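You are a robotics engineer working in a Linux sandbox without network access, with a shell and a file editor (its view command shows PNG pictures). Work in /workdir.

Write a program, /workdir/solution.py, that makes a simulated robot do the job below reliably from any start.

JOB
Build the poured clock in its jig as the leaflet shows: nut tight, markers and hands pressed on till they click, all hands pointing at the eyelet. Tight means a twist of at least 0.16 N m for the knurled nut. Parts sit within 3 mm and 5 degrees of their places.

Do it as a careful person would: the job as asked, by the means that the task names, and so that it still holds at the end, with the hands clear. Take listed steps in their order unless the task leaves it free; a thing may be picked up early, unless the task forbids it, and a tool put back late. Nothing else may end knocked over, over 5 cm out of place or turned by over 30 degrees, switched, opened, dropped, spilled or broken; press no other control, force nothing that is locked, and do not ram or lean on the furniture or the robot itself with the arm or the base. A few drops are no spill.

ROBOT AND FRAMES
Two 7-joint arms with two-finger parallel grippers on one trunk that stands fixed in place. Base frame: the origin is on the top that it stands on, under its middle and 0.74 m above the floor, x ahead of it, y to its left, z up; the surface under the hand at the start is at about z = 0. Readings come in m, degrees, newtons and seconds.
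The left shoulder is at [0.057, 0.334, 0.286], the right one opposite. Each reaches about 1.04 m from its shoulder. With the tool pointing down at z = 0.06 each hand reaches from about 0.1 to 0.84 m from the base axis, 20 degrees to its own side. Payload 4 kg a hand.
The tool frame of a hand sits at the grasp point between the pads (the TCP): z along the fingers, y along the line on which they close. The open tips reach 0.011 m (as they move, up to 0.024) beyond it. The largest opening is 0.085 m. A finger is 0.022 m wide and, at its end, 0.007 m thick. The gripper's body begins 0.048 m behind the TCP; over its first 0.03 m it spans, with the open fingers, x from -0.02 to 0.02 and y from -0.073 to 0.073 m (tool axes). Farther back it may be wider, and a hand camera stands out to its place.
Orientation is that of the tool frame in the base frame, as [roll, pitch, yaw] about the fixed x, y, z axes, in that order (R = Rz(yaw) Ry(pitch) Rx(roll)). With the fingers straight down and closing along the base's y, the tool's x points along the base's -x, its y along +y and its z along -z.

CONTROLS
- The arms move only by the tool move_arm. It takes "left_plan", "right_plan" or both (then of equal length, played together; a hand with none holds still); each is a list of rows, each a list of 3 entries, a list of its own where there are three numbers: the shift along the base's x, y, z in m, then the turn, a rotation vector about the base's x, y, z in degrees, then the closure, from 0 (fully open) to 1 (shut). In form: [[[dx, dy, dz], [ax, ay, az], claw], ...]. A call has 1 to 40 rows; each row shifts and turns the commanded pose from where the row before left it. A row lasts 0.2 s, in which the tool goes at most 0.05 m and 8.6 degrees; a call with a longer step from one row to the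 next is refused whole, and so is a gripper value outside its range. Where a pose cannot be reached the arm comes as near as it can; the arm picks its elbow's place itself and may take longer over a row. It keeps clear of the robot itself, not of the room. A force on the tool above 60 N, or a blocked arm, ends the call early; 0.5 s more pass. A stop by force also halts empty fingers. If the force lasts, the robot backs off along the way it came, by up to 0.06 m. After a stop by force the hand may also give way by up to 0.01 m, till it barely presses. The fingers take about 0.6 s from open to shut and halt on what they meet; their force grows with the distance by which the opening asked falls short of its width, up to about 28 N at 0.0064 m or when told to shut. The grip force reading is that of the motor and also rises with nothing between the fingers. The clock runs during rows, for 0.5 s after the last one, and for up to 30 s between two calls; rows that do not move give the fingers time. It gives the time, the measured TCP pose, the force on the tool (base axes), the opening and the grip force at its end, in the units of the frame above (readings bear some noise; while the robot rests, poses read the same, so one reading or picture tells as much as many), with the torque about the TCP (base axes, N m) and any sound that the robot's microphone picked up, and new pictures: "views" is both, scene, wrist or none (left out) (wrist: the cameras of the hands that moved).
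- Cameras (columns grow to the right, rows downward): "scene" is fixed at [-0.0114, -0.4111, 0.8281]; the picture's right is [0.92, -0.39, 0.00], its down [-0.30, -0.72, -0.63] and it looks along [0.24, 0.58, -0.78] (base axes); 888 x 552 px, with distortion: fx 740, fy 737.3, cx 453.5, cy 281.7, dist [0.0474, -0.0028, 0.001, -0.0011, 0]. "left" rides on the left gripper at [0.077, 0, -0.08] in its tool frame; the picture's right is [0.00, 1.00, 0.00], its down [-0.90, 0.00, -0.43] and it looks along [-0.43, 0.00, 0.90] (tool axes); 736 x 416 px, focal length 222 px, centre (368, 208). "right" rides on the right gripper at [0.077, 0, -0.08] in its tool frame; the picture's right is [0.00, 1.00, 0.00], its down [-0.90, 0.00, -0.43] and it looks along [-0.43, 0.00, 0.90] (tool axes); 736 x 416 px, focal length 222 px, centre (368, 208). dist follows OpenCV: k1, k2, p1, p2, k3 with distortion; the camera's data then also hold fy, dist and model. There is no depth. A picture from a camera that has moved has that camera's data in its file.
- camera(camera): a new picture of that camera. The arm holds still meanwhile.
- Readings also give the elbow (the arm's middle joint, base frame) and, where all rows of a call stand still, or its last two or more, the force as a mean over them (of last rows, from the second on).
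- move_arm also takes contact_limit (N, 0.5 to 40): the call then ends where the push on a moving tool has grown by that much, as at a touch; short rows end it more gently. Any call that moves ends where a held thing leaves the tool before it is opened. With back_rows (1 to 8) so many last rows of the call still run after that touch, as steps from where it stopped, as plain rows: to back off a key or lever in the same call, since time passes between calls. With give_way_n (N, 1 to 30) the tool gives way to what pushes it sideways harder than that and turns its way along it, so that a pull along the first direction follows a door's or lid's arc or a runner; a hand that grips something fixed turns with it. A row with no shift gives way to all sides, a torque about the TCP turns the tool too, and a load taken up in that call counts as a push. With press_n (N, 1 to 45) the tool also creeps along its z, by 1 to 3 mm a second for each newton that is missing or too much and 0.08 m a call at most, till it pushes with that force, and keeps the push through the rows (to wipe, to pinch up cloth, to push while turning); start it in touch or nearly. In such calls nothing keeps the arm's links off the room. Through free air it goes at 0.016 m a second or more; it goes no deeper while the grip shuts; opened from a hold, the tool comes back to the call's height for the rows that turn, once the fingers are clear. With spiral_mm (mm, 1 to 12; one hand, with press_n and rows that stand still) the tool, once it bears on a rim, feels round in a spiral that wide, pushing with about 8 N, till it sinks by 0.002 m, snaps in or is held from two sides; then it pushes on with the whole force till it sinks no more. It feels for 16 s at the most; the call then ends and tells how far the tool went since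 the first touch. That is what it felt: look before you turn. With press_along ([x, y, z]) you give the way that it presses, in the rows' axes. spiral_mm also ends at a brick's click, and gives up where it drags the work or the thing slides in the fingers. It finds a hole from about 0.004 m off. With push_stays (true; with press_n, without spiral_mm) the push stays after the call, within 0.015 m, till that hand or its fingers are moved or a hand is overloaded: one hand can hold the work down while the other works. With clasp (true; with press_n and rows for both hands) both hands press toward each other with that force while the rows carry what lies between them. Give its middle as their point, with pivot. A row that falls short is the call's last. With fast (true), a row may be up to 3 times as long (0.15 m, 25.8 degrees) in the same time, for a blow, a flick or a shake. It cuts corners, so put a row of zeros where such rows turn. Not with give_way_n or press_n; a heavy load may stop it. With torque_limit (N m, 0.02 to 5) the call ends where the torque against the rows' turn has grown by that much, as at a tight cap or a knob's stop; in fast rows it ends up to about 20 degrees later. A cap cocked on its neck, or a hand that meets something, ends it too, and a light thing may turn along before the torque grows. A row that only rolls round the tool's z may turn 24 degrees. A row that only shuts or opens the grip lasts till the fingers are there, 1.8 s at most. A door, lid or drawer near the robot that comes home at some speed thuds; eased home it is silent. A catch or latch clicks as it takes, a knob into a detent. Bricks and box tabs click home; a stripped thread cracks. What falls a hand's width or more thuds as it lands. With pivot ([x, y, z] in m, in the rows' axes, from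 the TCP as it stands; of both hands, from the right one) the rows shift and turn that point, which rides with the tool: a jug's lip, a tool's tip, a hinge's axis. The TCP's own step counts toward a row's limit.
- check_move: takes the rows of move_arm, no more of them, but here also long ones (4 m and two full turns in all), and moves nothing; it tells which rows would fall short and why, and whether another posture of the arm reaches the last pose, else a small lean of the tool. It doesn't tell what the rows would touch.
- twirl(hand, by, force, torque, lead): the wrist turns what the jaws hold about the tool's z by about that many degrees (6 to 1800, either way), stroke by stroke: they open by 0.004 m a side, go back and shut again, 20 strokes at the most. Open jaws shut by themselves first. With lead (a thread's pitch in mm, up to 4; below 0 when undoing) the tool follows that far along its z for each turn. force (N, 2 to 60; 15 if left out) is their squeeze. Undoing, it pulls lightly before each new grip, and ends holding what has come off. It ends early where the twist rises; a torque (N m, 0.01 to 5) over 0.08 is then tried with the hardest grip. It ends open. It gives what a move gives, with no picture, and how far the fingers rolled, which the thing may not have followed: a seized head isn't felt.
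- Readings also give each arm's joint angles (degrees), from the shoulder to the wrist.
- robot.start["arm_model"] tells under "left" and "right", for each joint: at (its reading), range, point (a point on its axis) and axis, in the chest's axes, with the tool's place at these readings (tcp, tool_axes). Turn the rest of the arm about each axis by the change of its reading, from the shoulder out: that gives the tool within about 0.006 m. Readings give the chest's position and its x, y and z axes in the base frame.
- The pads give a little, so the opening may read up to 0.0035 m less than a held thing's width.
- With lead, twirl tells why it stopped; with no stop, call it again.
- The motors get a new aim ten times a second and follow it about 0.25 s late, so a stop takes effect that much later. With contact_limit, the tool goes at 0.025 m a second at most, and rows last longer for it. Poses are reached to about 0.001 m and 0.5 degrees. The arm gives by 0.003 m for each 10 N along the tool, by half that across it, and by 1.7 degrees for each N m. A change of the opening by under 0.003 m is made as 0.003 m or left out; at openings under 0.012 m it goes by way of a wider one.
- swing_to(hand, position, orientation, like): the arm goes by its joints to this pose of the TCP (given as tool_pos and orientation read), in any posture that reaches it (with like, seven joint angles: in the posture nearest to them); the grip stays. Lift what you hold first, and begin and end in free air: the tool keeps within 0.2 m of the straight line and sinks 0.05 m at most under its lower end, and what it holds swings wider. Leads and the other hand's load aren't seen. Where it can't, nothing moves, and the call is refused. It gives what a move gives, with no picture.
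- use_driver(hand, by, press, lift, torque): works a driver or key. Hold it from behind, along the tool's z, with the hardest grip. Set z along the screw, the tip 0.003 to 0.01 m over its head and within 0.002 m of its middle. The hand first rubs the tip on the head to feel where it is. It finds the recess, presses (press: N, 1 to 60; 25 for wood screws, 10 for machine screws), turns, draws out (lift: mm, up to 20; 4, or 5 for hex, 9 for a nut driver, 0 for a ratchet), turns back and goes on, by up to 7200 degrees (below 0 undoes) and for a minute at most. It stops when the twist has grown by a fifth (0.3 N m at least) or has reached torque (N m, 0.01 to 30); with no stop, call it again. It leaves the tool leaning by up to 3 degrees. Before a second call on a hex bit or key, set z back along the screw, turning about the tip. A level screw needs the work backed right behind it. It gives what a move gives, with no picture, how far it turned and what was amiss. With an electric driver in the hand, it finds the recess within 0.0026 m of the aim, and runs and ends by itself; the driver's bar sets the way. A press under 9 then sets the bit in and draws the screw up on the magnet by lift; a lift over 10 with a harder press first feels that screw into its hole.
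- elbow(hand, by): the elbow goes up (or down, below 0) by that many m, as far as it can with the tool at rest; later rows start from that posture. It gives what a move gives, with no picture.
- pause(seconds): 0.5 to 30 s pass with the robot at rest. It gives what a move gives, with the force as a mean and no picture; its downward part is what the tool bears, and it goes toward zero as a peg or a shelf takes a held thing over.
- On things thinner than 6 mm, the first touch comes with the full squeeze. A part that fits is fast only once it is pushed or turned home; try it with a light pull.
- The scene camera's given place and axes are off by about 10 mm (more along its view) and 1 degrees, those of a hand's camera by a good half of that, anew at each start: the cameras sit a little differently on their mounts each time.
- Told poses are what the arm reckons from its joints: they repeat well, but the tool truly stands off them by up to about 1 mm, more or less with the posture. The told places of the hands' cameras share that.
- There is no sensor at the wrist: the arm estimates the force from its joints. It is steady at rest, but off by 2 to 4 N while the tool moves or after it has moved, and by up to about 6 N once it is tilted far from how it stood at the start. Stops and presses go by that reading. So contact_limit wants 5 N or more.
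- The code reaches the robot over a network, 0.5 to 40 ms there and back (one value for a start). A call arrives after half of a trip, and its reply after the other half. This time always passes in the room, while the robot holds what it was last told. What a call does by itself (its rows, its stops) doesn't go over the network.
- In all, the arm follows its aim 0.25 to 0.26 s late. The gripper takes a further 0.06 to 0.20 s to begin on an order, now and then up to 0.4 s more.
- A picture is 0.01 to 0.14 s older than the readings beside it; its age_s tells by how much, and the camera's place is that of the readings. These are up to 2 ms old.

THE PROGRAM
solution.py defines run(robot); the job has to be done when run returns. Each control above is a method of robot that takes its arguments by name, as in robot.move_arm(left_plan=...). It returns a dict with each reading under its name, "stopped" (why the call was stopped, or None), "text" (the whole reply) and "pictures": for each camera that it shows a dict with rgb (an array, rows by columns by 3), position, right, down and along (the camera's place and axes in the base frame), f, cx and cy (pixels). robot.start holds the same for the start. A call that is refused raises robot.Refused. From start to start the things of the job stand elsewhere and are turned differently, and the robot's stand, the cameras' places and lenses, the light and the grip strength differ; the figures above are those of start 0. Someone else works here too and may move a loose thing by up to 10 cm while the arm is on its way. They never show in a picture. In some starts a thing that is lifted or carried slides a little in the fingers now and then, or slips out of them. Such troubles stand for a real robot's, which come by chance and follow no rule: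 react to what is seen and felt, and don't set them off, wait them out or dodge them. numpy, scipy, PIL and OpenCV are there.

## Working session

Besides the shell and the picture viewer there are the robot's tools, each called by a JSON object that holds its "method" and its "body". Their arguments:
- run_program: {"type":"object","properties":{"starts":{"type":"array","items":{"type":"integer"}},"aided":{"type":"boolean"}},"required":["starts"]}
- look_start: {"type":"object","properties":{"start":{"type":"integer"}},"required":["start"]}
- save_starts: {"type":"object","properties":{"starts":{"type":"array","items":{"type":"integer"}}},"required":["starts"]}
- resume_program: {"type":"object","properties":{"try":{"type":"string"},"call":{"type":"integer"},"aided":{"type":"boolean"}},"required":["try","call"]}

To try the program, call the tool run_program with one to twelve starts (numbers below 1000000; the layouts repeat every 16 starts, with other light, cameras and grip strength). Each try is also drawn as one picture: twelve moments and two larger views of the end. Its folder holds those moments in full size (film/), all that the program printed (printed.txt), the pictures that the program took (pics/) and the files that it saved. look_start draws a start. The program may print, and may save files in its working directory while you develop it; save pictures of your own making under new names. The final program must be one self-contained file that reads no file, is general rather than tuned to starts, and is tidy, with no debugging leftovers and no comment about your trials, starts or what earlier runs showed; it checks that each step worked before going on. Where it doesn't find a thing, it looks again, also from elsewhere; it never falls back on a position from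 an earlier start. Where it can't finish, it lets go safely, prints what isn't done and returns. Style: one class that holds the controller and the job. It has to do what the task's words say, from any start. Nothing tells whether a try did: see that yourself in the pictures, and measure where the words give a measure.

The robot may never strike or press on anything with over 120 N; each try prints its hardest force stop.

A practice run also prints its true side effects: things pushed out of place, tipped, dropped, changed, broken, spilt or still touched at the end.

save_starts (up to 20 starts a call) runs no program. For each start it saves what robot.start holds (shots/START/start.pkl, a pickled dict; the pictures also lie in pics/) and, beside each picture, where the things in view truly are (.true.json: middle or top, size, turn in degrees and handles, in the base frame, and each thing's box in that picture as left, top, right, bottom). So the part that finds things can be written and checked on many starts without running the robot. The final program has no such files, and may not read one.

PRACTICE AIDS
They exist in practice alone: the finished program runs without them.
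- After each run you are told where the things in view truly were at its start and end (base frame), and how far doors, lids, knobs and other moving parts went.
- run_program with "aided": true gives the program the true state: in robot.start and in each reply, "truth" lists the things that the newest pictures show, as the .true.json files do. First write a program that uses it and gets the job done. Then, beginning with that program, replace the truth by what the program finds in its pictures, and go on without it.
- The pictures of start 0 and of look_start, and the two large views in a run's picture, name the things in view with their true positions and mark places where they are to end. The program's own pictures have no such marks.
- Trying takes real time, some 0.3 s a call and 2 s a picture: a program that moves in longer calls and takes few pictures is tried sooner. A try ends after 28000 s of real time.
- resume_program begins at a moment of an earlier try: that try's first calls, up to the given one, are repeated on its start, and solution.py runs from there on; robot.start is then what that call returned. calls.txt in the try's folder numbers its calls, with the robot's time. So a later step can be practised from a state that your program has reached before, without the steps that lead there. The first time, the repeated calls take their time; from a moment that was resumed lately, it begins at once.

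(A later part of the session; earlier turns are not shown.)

```bash
cd /workdir && ls && wc -l src/*.py && cat mk.sh
```

```text
__pycache__
dev
dr.py
inv.sh
lg.py
mk.sh
pics
runs
shots
solution.py
src
src_v1
src_v2
src_v3
src_v4
src_v5
st.py
start0
tl.py
v
  173 src/a_head.py
  158 src/b_camera.py
  145 src/c_shapes.py
  281 src/d_find.py
   94 src/e_grasps.py
  739 src/f_robot.py
 1590 total
#!/bin/bash
# dev build; ./mk.sh final -> production; ./mk.sh FILE -> dev build plus an experiment file
cd /workdir
if [ "$1" = final ]; then cat src/*.py > solution.py; printf '\n\ndef run(robot):\n    ClockBuilder(robot).run()\n' >> solution.py
else cat src/*.py dev/main.py $1 dev/harness.py > solution.py; fi
python -m py_compile solution.py && wc -l solution.py
```

```bash
cd /workdir && cat src/a_head.py src/b_camera.py src/c_shapes.py
```

```text
"""Builds the poured clock in its jig. Lengths are in mm and angles in degrees throughout."""
from contextlib import suppress
from functools import lru_cache
from types import SimpleNamespace

import cv2
import numpy as np
from scipy import ndimage
from scipy.optimize import differential_evolution, least_squares
from scipy.spatial.transform import Rotation

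HANDS = ("left", "right")
SIDE = {"left": 1, "right": -1}
OTHER = {"left": "right", "right": "left"}
UP = np.array([0.0, 0.0, 1.0])
FULL_OPENING = 85.0
CAMERA = np.array([77.0, 0.0, -80.0])
TRAVEL_Z = 135.0
BENCH_LOW, BENCH_HIGH, BENCH_CELL = np.array([-60.0, -620.0]), np.array([660.0, 560.0]), 2.0
LOW_CLUTTER, TALL_CLUTTER = 18.0, 46.0
LEAFLET_SLOPE = 0.58
SURE, CERTAIN = 0.3, 0.4


# ---------------------------------------------------------------- geometry

def rot(axis, angle):
    cos, sin = np.cos(np.radians(angle)), np.sin(np.radians(angle))
    return np.array({"x": [[1, 0, 0], [0, cos, -sin], [0, sin, cos]], "y": [[cos, 0, sin], [0, 1, 0], [-sin, 0, cos]],
                     "z": [[cos, -sin, 0], [sin, cos, 0], [0, 0, 1]]}[axis])


def frame(position, axes=np.eye(3)):
    pose = np.eye(4)
    pose[:3, :3], pose[:3, 3] = axes, position
    return pose


def shifted(pose, by):
    return frame(pose[:3, 3] + by, pose[:3, :3])


def at_height(pose, z):
    return shifted(pose, UP * (z - pose[2, 3]))


def turned(pose, angle):
    return frame(pose[:3, 3], rot("z", angle) @ pose[:3, :3])


def backed(pose, by):
    return shifted(pose, -by * pose[:3, 2])


def apply(pose, points):
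    return np.asarray(points, float) @ pose[:3, :3].T + pose[:3, 3]


def unit(vectors):
    return vectors / (np.linalg.norm(vectors, axis=-1, keepdims=True) + 1e-12)


def wrap(angle, period=360.0):
    return (angle + period / 2) % period - period / 2


def bearing(vector):
    return np.degrees(np.arctan2(vector[1], vector[0]))


def toward(angle):
    return np.array([np.cos(np.radians(angle)), np.sin(np.radians(angle)), 0.0])


def apart(a, b):
    """Distance between two places, seen from above."""
    return float(np.hypot(a[0] - b[0], a[1] - b[1]))


def tool_axes(heading, lean=0.0):
    """Fingers down, the camera looking along the heading; a lean points the fingers that way too."""
    return rot("z", heading) @ rot("y", -lean) @ np.diag([-1.0, 1.0, -1.0])


def fingertip(opening):
    """How far the tips reach beyond the TCP."""
    return 10.8 + 0.955 * (np.sqrt(57.12 ** 2 - (opening / 2 - 4.9) ** 2) - 43.0)


def grip_pose(point, heading, width, lean=0.0, inset=11.0):
    """The tool pose whose pads end level with the point; their far edge lies inset beyond it."""
    axes = tool_axes(heading, lean)
    return frame(point + inset * toward(heading) - axes @ [-11, 0, fingertip(width)], axes)


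def arm_from(model, chest):
    """The arm as a shoulder, an elbow and a wrist, from the robot's own description."""
    points, axes = np.array(model["point"]) * 1000, np.array(model["axis"])

    def span(first, last, along):
        return abs((last - first) @ axes[along])

    chain, signs = np.eye(3), []
    for name, axis, angle in zip("zyzyzyz", axes, model["at"]):
        signs.append(np.sign(chain[:, "xyz".index(name)] @ axis))
        chain = chain @ rot(name, signs[-1] * angle)
    return SimpleNamespace(shoulder=chest + [*points[0, :2], points[1, 2]], upper=span(points[1], points[3], 2),
                           fore=span(points[3], points[5], 4),
                           hand=span(points[5], np.array(model["tcp"]) * 1000, 6), signs=np.array(signs),
                           flange=chain.T @ np.array(model["tool_axes"]).T, limits=np.array(model["range"]))


def wrist_of(arm, pose):
    """Where the wrist lies from the shoulder."""
    return pose[:3, 3] - arm.hand * pose[:3, 2] - arm.shoulder


def within_reach(arm, pose, nearest=0.0):
    """The pose, shifted level till the wrist is neither nearer the shoulder than that nor stretched out."""
    wrist = wrist_of(arm, pose)
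    radius = np.hypot(*wrist[:2])
    farthest = np.sqrt(max(0, (0.97 * (arm.upper + arm.fore)) ** 2 - wrist[2] ** 2))
    return shifted(pose, unit(wrist * [1, 1, 0]) * (min(max(radius, nearest), farthest) - radius))


def postures(arm, pose):
    """The joint angles that reach a pose, each with a cost that grows near limits and singularities."""
    reach = wrist_of(arm, pose)
    distance = np.linalg.norm(reach)
    bend = (distance ** 2 - arm.upper ** 2 - arm.fore ** 2) / (2 * arm.upper * arm.fore)
    if not np.cos(np.radians(arm.limits[3, 1] - 2)) < bend < np.cos(np.radians(26)):
        return []
    elbow = np.degrees(np.arccos(bend))
    opening = np.degrees(np.arctan2(arm.fore * np.sin(np.radians(elbow)), arm.upper + arm.fore * bend))
    upright = rot("z", bearing(reach)) @ rot("y", np.degrees(np.arccos(reach[2] / distance)) - opening)
    swivels = np.repeat([0, 25, -25, 50, -50], 2)
    upper = Rotation.from_rotvec(np.outer(swivels, unit(reach)), degrees=True).as_matrix() @ upright
    wrist = (upper @ rot("y", elbow)).transpose(0, 2, 1) @ pose[:3, :3] @ arm.flange.T
    first, second = (np.degrees([np.arctan2(m[:, 1, 2], m[:, 0, 2]), np.arccos(np.clip(m[:, 2, 2], -1, 1)),
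                                 np.arctan2(m[:, 2, 1], -m[:, 2, 0])]).T for m in (upper, wrist))
    second[1::2] = second[1::2] * [1, -1, 1] + [180, 0, 180]
    joints = wrap(arm.signs * np.c_[first, np.full(len(first), elbow), second])
    margins = np.minimum(joints - arm.limits[:, 0], arm.limits[:, 1] - joints)
    costs = (2 * (np.maximum(0, 1 - margins / [40, 20, 40, 8, 50, 20, 70]) ** 2).sum(1) + (swivels / 60) ** 2
             + 2 * np.maximum(0, 1 - abs(joints[:, 5]) / 30) + (joints[:, 4] / 150) ** 2 + max(0, 45 - elbow) / 8)
    return [(costs[i], joints[i]) for i in np.argsort(costs) if margins[i].min() > 2]


def heading_of(pose):
    return bearing(pose[:3, 1]) - 90


def roll_pitch_yaw(pose):
    yaw = bearing(pose[:3, 0])
    rest = rot("z", -yaw) @ pose[:3, :3]
    return [float(angle) for angle in (bearing(rest[1, 1:] * [1, -1]), bearing(rest[::2, 0] * [1, -1]), yaw)]


def blend(start, goal, share):
    turn = Rotation.from_matrix(goal[:3, :3] @ start[:3, :3].T).as_rotvec()
    return frame(start[:3, 3] + share * (goal[:3, 3] - start[:3, 3]),
                 Rotation.from_rotvec(share * turn).as_matrix() @ start[:3, :3])


def between(start, goal, step, spin=None, least=1):
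    """Evenly spaced poses after start up to goal; spin says how far to turn about the vertical."""
    if spin is None:
        spin = wrap(heading_of(goal) - heading_of(start))
    unspun = turned(goal, -spin)
    tilt = np.degrees(Rotation.from_matrix(unspun[:3, :3] @ start[:3, :3].T).magnitude())
    distance = np.linalg.norm(goal[:3, 3] - start[:3, 3])
    count = int(np.ceil(max(least, distance / step - 1e-6, np.hypot(spin, tilt) / 8 - 1e-6)))
    return [turned(blend(start, unspun, n / count), spin * n / count) for n in range(1, count + 1)]


# ---------------------------------------------------------------- pictures

def gripper_boxes(opening):
    """The gripper as convex blocks, each given by its corners in the tool frame."""
    tip, gap = fingertip(opening), opening / 2
    blocks = [[(x, y, z) for x in (-20, 20) for y, z in ((-73, -48), (73, -48), (-45, -110), (45, -110))]]
    for side in (-1, 1):
        blocks.append([(x, side * y, z) for x in (-11, 11)
                       for y, z in ((gap, tip), (gap + 7, tip), (gap, tip - 38), (gap + 15, tip - 38))])
        blocks.append([(x, side * y, z) for x in (-19, 19)
                       for y, z in ((gap, tip - 38), (gap + 24, tip - 38), (8, -48), (73, -48))])
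    return np.array(blocks, float)


def view_from(picture, camera, tool, opening):
    """A picture with its camera as the robot tells it, and the pose and opening of the hand that took it."""
    axes = Rotation.from_matrix(np.array([picture[key] for key in ("right", "down", "along")]).T).as_matrix()
    told = frame(np.array(picture["position"]) * 1000, axes)
    view = SimpleNamespace(raw=np.ascontiguousarray(picture["rgb"]), told=told, tool=tool, opening=opening,
                           f=picture["f"], centre=np.array([picture["cx"], picture["cy"]]) - 0.5)
    return corrected(view, camera)


def corrected(view, camera):
    """Applies what is known of the camera: its mount, its arm's offset and its colour cast."""
    view.pose = view.told @ camera.mount
    hidden = np.zeros(view.raw.shape[:2], np.uint8)
    for block in gripper_boxes(view.opening):
        corners = project(view, apply(view.tool, np.maximum(block, [-99, -99, -85])))
        cv2.fillConvexPoly(hidden, cv2.convexHull(np.clip(corners, -3000, 3000).astype(np.int32)), 1)
    view.clear = 1 - cv2.dilate(hidden, np.ones((5, 5)), borderValue=1)
    view.pose = shifted(view.pose, -camera.offset)
    view.balance = np.diag(128 / camera.grey)
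    view.maps = {}
    return view


def colours(view):
    return cv2.transform(view.raw.astype(np.float32), view.balance)


def project(view, points):
    local = (np.asarray(points, float) - view.pose[:3, 3]) @ view.pose[:3, :3]
    return local[..., :2] / np.maximum(local[..., 2:], 1.0) * view.f + view.centre


def sample(image, pixels, method=cv2.INTER_LINEAR):
    """The image at any array of pixel places; zero outside it."""
    flat = np.clip(pixels, -10, 10000).astype(np.float32).reshape(-1, 2)
    padded = np.concatenate([flat, np.zeros((512 - len(flat) % 512, 2), np.float32)]).reshape(-1, 512, 2)
    values = cv2.remap(image, padded, None, method).reshape(-1, *image.shape[2:])[:len(flat)]
    return values.reshape(pixels.shape[:-1] + image.shape[2:])


def match_features(views):
    """For each spot seen in two views: the views' numbers and the rays to it in the cameras' axes."""
    sift, matcher = cv2.SIFT_create(contrastThreshold=0.015, enable_precise_upscale=True), cv2.BFMatcher()
    features = []
    for view in views:
        points, looks = sift.detectAndCompute(view.raw.mean(2).astype(np.uint8), view.clear)
        small = [i for i, point in enumerate(points) if point.size < 10]
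        flat = (np.array([points[i].pt for i in small]) - view.centre) / view.f
        features.append((unit(np.c_[flat, np.ones(len(flat))]), looks[small]))
    pairs = np.array([(i, j, *features[i][0][best.queryIdx], *features[j][0][best.trainIdx])
                      for i in range(len(views)) for j in range(i)
                      if np.linalg.norm(views[i].told[:3, 3] - views[j].told[:3, 3]) > 40
                      for best, second in matcher.knnMatch(features[i][1], features[j][1], k=2)
                      if best.distance < 0.75 * second.distance])
    pairs = pairs[np.linalg.norm(pairs[:, 2:5] - pairs[:, 5:], axis=1) > 0.03]
    return pairs[:, :2].astype(int), pairs[:, 2:].reshape(-1, 2, 3)


def nudge(x):
    """The small motion that three shifts and a rotation vector stand for."""
    return frame(x[:3], Rotation.from_rotvec(x[3:6], degrees=True).as_matrix())


def measure_camera(views):
    """The mount and colour cast of a hand's camera, from spots that its views have in common."""
    numbers, rays = match_features(views)
    told = np.array([view.told for view in views])

    def lines(x):
        poses = (told @ nudge(x))[numbers]
        return poses[..., :3, 3], np.einsum("npij,npj->npi", poses[..., :3, :3], rays)

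    def misses(x):
        origins, ways = lines(x)
        normals = np.cross((origins[:, 1] - origins[:, 0])[:, None], ways)
        return views[0].f * (normals[:, 0] * ways[:, 1]).sum(1) / np.linalg.norm(normals, axis=(1, 2))

    x, spread = np.zeros(6), np.array([12, 12, 16, 0.8, 0.8, 0.8])
    for scale in (6, 3, 1.5, 0.6):
        x = least_squares(lambda x: np.r_[np.arctan(misses(x) / scale), x / spread], x, x_scale=spread, max_nfev=30).x
    origins, ways = lines(x)
    good = (abs(misses(x)) < 0.7) & ((ways[:, 0] * ways[:, 1]).sum(1) < 0.97)
    across = np.eye(3) - ways[good, :, :, None] * ways[good, :, None, :]
    spots = np.linalg.solve(across.sum(1), np.einsum("npij,npj->ni", across, origins[good])[..., None])[..., 0]
    pixels = np.concatenate([view.raw[view.clear > 0][::9] for view in views]).astype(float)
    plain = np.ptp(pixels, axis=1) < 0.22 * pixels.max(1)
    return SimpleNamespace(mount=nudge(x), offset=np.zeros(3), grey=np.median(pixels[plain], 0), spots=spots)


def edge_field(image, blur=0.8):
    """Edge direction at twice its angle, with a length from 0 to 1 that tells how clear the edge is."""
    smooth = cv2.GaussianBlur(image, (0, 0), blur)
    dx, dy = (cv2.Sobel(smooth, cv2.CV_32F, a, 1 - a, scale=0.125) for a in (1, 0))
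    xx, yy, xy = (cv2.transform(product, np.ones((1, 3))) for product in (dx * dx, dy * dy, dx * dy))
    return np.dstack([xx - yy, 2 * xy]) / (xx + yy + 80 / blur)[..., None]


def ramp(values, low, high):
    return np.clip((values - low) / (high - low), 0, 1)


def worth_of_pixels(view):
    """Falls with the distance to the bench and the slant of the sight line; zero on the gripper."""
    rows, columns = np.indices(view.clear.shape)
    rays = np.dstack([columns - view.centre[0], rows - view.centre[1], np.full(rows.shape, view.f)])
    steep = np.maximum(0, -unit(rays) @ view.pose[2, :3])
    return view.clear * (200 / view.pose[2, 3] * steep ** 2) ** 2


def tint_map(view, name):
    """How well each pixel fits the named tint, from 0 to 1."""
    red, green, blue = cv2.split(cv2.GaussianBlur(colours(view), (0, 0), 0.7) + 1)
    light = (red + green + blue) / 3
    typical = np.median(light[view.clear > 0])
    if name == "black":
        return ramp(np.maximum(red, green) / typical, 0.8, 0.6) * ramp(blue / red, 0.6, 0.8)
    if name == "pitch black":
        return ramp(np.maximum(red, green) / typical, 0.62, 0.4) * ramp(blue / red, 0.6, 0.8)
    if name == "brass":
        return ramp(blue / green, 0.7, 0.55) * ramp(green / red, 0.6, 0.72) * ramp(green / red, 1.12, 1.04)
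    if name == "red":
        return ramp(green / red, 0.56, 0.42) * ramp(blue / green, 0.65, 0.85)
    if name == "wood":
        return ramp(blue / red, 0.8, 0.65) * ramp(green / red, 0.5, 0.6) * ramp(green / red, 0.98, 0.9)
    plain = ramp(np.ptp([red, green, blue], axis=0) / light, 0.26, 0.12)
    if name == "plain":
        return plain
    contrast = light / (2.0 * cv2.medianBlur(np.clip(light / 2, 0, 255).astype(np.uint8), 45) + 1)
    if name == "white":
        return plain * ramp(contrast, 1.05, 1.3)
    return plain * ramp(contrast, 1.22, 1.12) * ramp(light / typical, 0.4, 0.55)


def layer(view, name):
    """The view's edges, the worth of its pixels or one of its tints, worked out once and kept in bytes."""
    if name not in view.maps:
        image = edge_field(colours(view)) if name == "edges" else worth_of_pixels(view) if name == "worth" \
            else tint_map(view, name)
        step = float(abs(image).max()) / 127 + 1e-9
        view.maps[name] = np.round(image / step).astype(np.int8), step
    image, step = view.maps[name]
    return np.multiply(image, step, dtype=np.float32)


# ---------------------------------------------------------------- the kit's parts as shapes

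def circle(radius, at=(0, 0), count=None):
    angles = np.linspace(0, 2 * np.pi, count or int(np.clip(radius * 3, 12, 90)), endpoint=False)
    return np.c_[np.cos(angles), np.sin(angles)] * radius + at


def square(half):
    return np.array([(half, half), (-half, half), (-half, -half), (half, -half)], float)


def raised(points, z):
    return np.c_[points, np.full(len(points), z)]


def contour(corners, z, spacing=None):
    """Points, tangents and lengths round a level loop: at its corners, or spaced along its sides."""
    corners = raised(corners, z)
    sides = np.roll(corners, -1, 0) - corners
    if spacing is None:
        return np.c_[corners, unit(sides + np.roll(sides, 1, 0)), np.linalg.norm(sides, axis=1)]
    return np.vstack([stroke(corner, corner + side, spacing) for corner, side in zip(corners, sides)])


def stroke(start, end, spacing):
    length = np.linalg.norm(end - start)
    count = int(np.ceil(length / spacing))
    along = (np.arange(count)[:, None] + 0.5) / count
    return np.c_[start + along * (end - start), np.tile([*(end - start) / length, length / count], (count, 1))]


def solid(corners, low, high, spacing=None):
    """An upright convex body; without a spacing it is round, and its sides show only as an outline."""
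    corners = np.array(corners, float)
    normals = raised(unit((np.roll(corners, -1, 0) - corners)[:, ::-1] * [1, -1]), 0)
    planes = np.vstack([np.c_[normals, (normals[:, :2] * corners).sum(1)], [0, 0, 1, high], [0, 0, -1, -low]])
    rims = [contour(corners, z, spacing) for z in ((low, high) if high - low > 2 else (high,))]
    return SimpleNamespace(corners=corners, low=low, high=high, planes=planes, rims=np.vstack(rims))


def corners_of(body):
    return np.vstack([raised(body.corners, body.low), raised(body.corners, body.high)])


def outline(part, eye):
    """The edges of a part that show from the eye, all in the part's own frame."""
    edges = part.lines + [body.rims for body in part.solids]
    for body in part.solids:
        facing = body.planes[:-2, :3] @ eye > body.planes[:-2, 3]
        if body.high - body.low > 4:
            edges += [stroke(np.r_[corner, body.low + 0.5], np.r_[corner, body.high - 0.5], 2)
                      for corner in body.corners[facing != np.roll(facing, 1)]]
    edges = np.vstack(edges)
    for body in part.solids:
        outside = edges[:, :3] @ body.planes[:, :3].T - body.planes[:, 3] + 0.05
        rate = (eye - edges[:, :3]) @ body.planes[:, :3].T + 1e-9
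        enter = np.where(rate < 0, -outside / rate, 0).max(1)
        leave = np.where(rate > 0, -outside / rate, 1).min(1)
        edges = edges[np.maximum(enter, 0) > leave]
    return edges


def cue(tint, height, radius, rings=()):
    """What gives a part away from afar: a patch of a tint, or circles, at a height over its foot."""
    return SimpleNamespace(tint=tint, height=height, radius=radius, rings=rings)


def kit_part(name, solids, lines=(), tint=None, paint=(), middle=0.0, repeat=0, **facts):
    """A part: its bodies and lines, points that show its tint, and the turn after which it looks the same."""
    return SimpleNamespace(name=name, solids=solids, lines=list(lines), tint=tint, paint=np.array(paint, float),
                           middle=middle * UP, repeat=repeat, **facts)


def washer(name, radius, thickness, tint, seat, tips, thread=0.0):
    return kit_part(name, [solid(circle(radius), 0, thickness)], [contour(circle(BORE), thickness)], tint,
                    raised(circle((radius + BORE) / 2, count=8), thickness), kind="washer", top=thickness,
                    cue=cue(tint, thickness, radius, (radius, BORE)), width=2 * radius, rests=(16.0,), seat=seat,
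                    landing=seat + thread, tips=tips, straddle=15.0)


def marker(name, radius, peg, tint, paint):
    return kit_part(name, [solid(circle(radius), 5, 15), solid(circle(peg), 0, 5)], [], tint, paint, 10.0,
                    kind="marker", top=15.0, cue=cue(tint, 11, radius), width=2 * radius, peg=2 * peg,
                    rests=(0.0, TRAY_TOP - 5), seat=48.0, tips=7.5, straddle=0.0)


def clock_hand(name, hub, bore, top, blade, length, tint, seat):
    taper = length - 2.5 * blade
    shape = [(hub - 1, -blade), (taper, -blade), (length, -0.5), (length, 0.5), (taper, blade), (hub - 1, blade)]
    paint = [(x, 0, top - 1) for x in (-0.7 * hub, 0.7 * hub, 0.4 * length, 0.7 * length)]
    return kit_part(name, [solid(circle(hub), 0, top), solid(shape, 3.5, 5, 2.5)],
                    [contour(circle(bore), top)] if bore else [], tint, paint, repeat=360, kind="hand", top=top,
                    cue=cue(tint, top, hub, (hub, bore) if bore else (hub,)), width=2 * hub, rests=(14.0,), seat=seat,
                    tips=0.5, straddle=2 * bore + 2.5 if bore else 0.0)


def jig_wall(start, span):
    arc = np.array([toward(angle)[:2] for angle in np.arange(start, start + span + 1, 15)])
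    return np.vstack([81 * arc, 68 * arc[::-1]])


BORE = 5.15
EYELET = 50.0
JIG_BASE = 10.0
TRAY_TOP = 14.0
POCKET_FLOOR = 28.0
HOURS = [74 * toward(-30 * hour) for hour in range(12)]

JIG = kit_part("jig", [], [contour(jig_wall(start, 150), 46, 7) for start in (-75, 105)]
               + [contour(square(half), 34, 5) for half in (28.7, 34)],
               repeat=180, kind="jig", top=46.0, cue=cue(None, 46, 81, (68, 81)), rests=(0.0,))
JIG_BULK = kit_part("jig", [solid(square(82), 0, JIG_BASE), solid(square(34), 10, 34), solid(circle(3, (EYELET, 0)), 10, 58)]
                    + [solid(jig_wall(start, 15), 10, 46) for start in [*range(-75, 75, 15), *range(105, 255, 15)]])
ROBOT_BULK = kit_part("robot", [solid(circle(50, (57, 334 * side)), 0, 300) for side in (-1, 1)]
                      + [solid(circle(50), 0, 100), solid(circle(25), 0, 400), solid(square(1) * (72, 27), 0, 110)])
MOVEMENT = kit_part("movement", [solid(square(27.5), 0, 16, 3), solid(circle(5), 16, 36.5),
                                 solid(circle(3.5), 36.5, 44), solid(circle(2), 44, 55)], [], "black",
                    raised(square(18), 16), repeat=90, kind="movement", top=16.0, cue=cue("brass", 27, 6), width=56.0,
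                    rests=(0.0,), seat=POCKET_FLOOR, landing=POCKET_FLOOR, tips=8.0, straddle=24.0)
FACE = kit_part("face", [solid(circle(90), 0, 6)],
                [contour(circle(5.1), 6), contour(circle(3.5, (EYELET, 0)), 6), contour(circle(6.2, (EYELET, 0)), 6)]
                + [contour(circle(3.8 if hour % 3 else 4.8, place[:2]), 6) for hour, place in enumerate(HOURS)],
                repeat=360, kind="face", top=6.0, cue=cue(None, 6, 90, (90,)), width=180.0, rests=(45.0,), seat=47.0)
RUBBER = washer("rubber washer", 13.6, 3.0, "black", 44.0, -1.5)
STEEL = washer("steel washer", 11.8, 1.6, "plain", 53.0, -3.0)
NUT = washer("nut", 11.2, 8.0, "brass", 54.6, 1.2, 5.4)
LARGE = marker("large marker", 7.7, 3.3, "brass", raised(circle(6, count=8), 7))
SMALL = marker("small marker", 6.0, 2.5, "white", np.outer((6, 10, 14), UP))
HOUR_HAND = clock_hand("hour hand", 8.1, 3.5, 5.8, 4.6, 50.0, "black", 65.0)
MINUTE_HAND = clock_hand("minute hand", 7.1, 2.1, 5.8, 3.5, 66.0, "white", 71.0)
SECOND_HAND = clock_hand("second hand", 5.1, 0, 7.8, 1.2, 72.0, "red", 77.0)


def resting_poses(part, levels, place):
    """How a part may rest with its middle over a place: upright on each level, a marker also toppled."""
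    turns = np.arange(0, part.repeat, 3 if part is FACE else 6) if part.repeat else [0]
    poses = [frame(UP * level, rot("z", turn)) for level in levels for turn in turns]
    for level in (level for level in levels if part.kind == "marker" and level not in part.rests[1:]):
        poses.append(frame(UP * (level + 15), rot("y", 180)))
        poses += [frame(UP * (level + height), rot("z", turn) @ rot("y", tilt)) @ frame(-part.middle)
                  for tilt, height in ((90, part.width / 2), (45, (part.width / 2 + 5) * 0.707))
                  for turn in range(0, 360, 20)]
    return [shifted(pose, place * [1, 1, 0]) for pose in poses]
```

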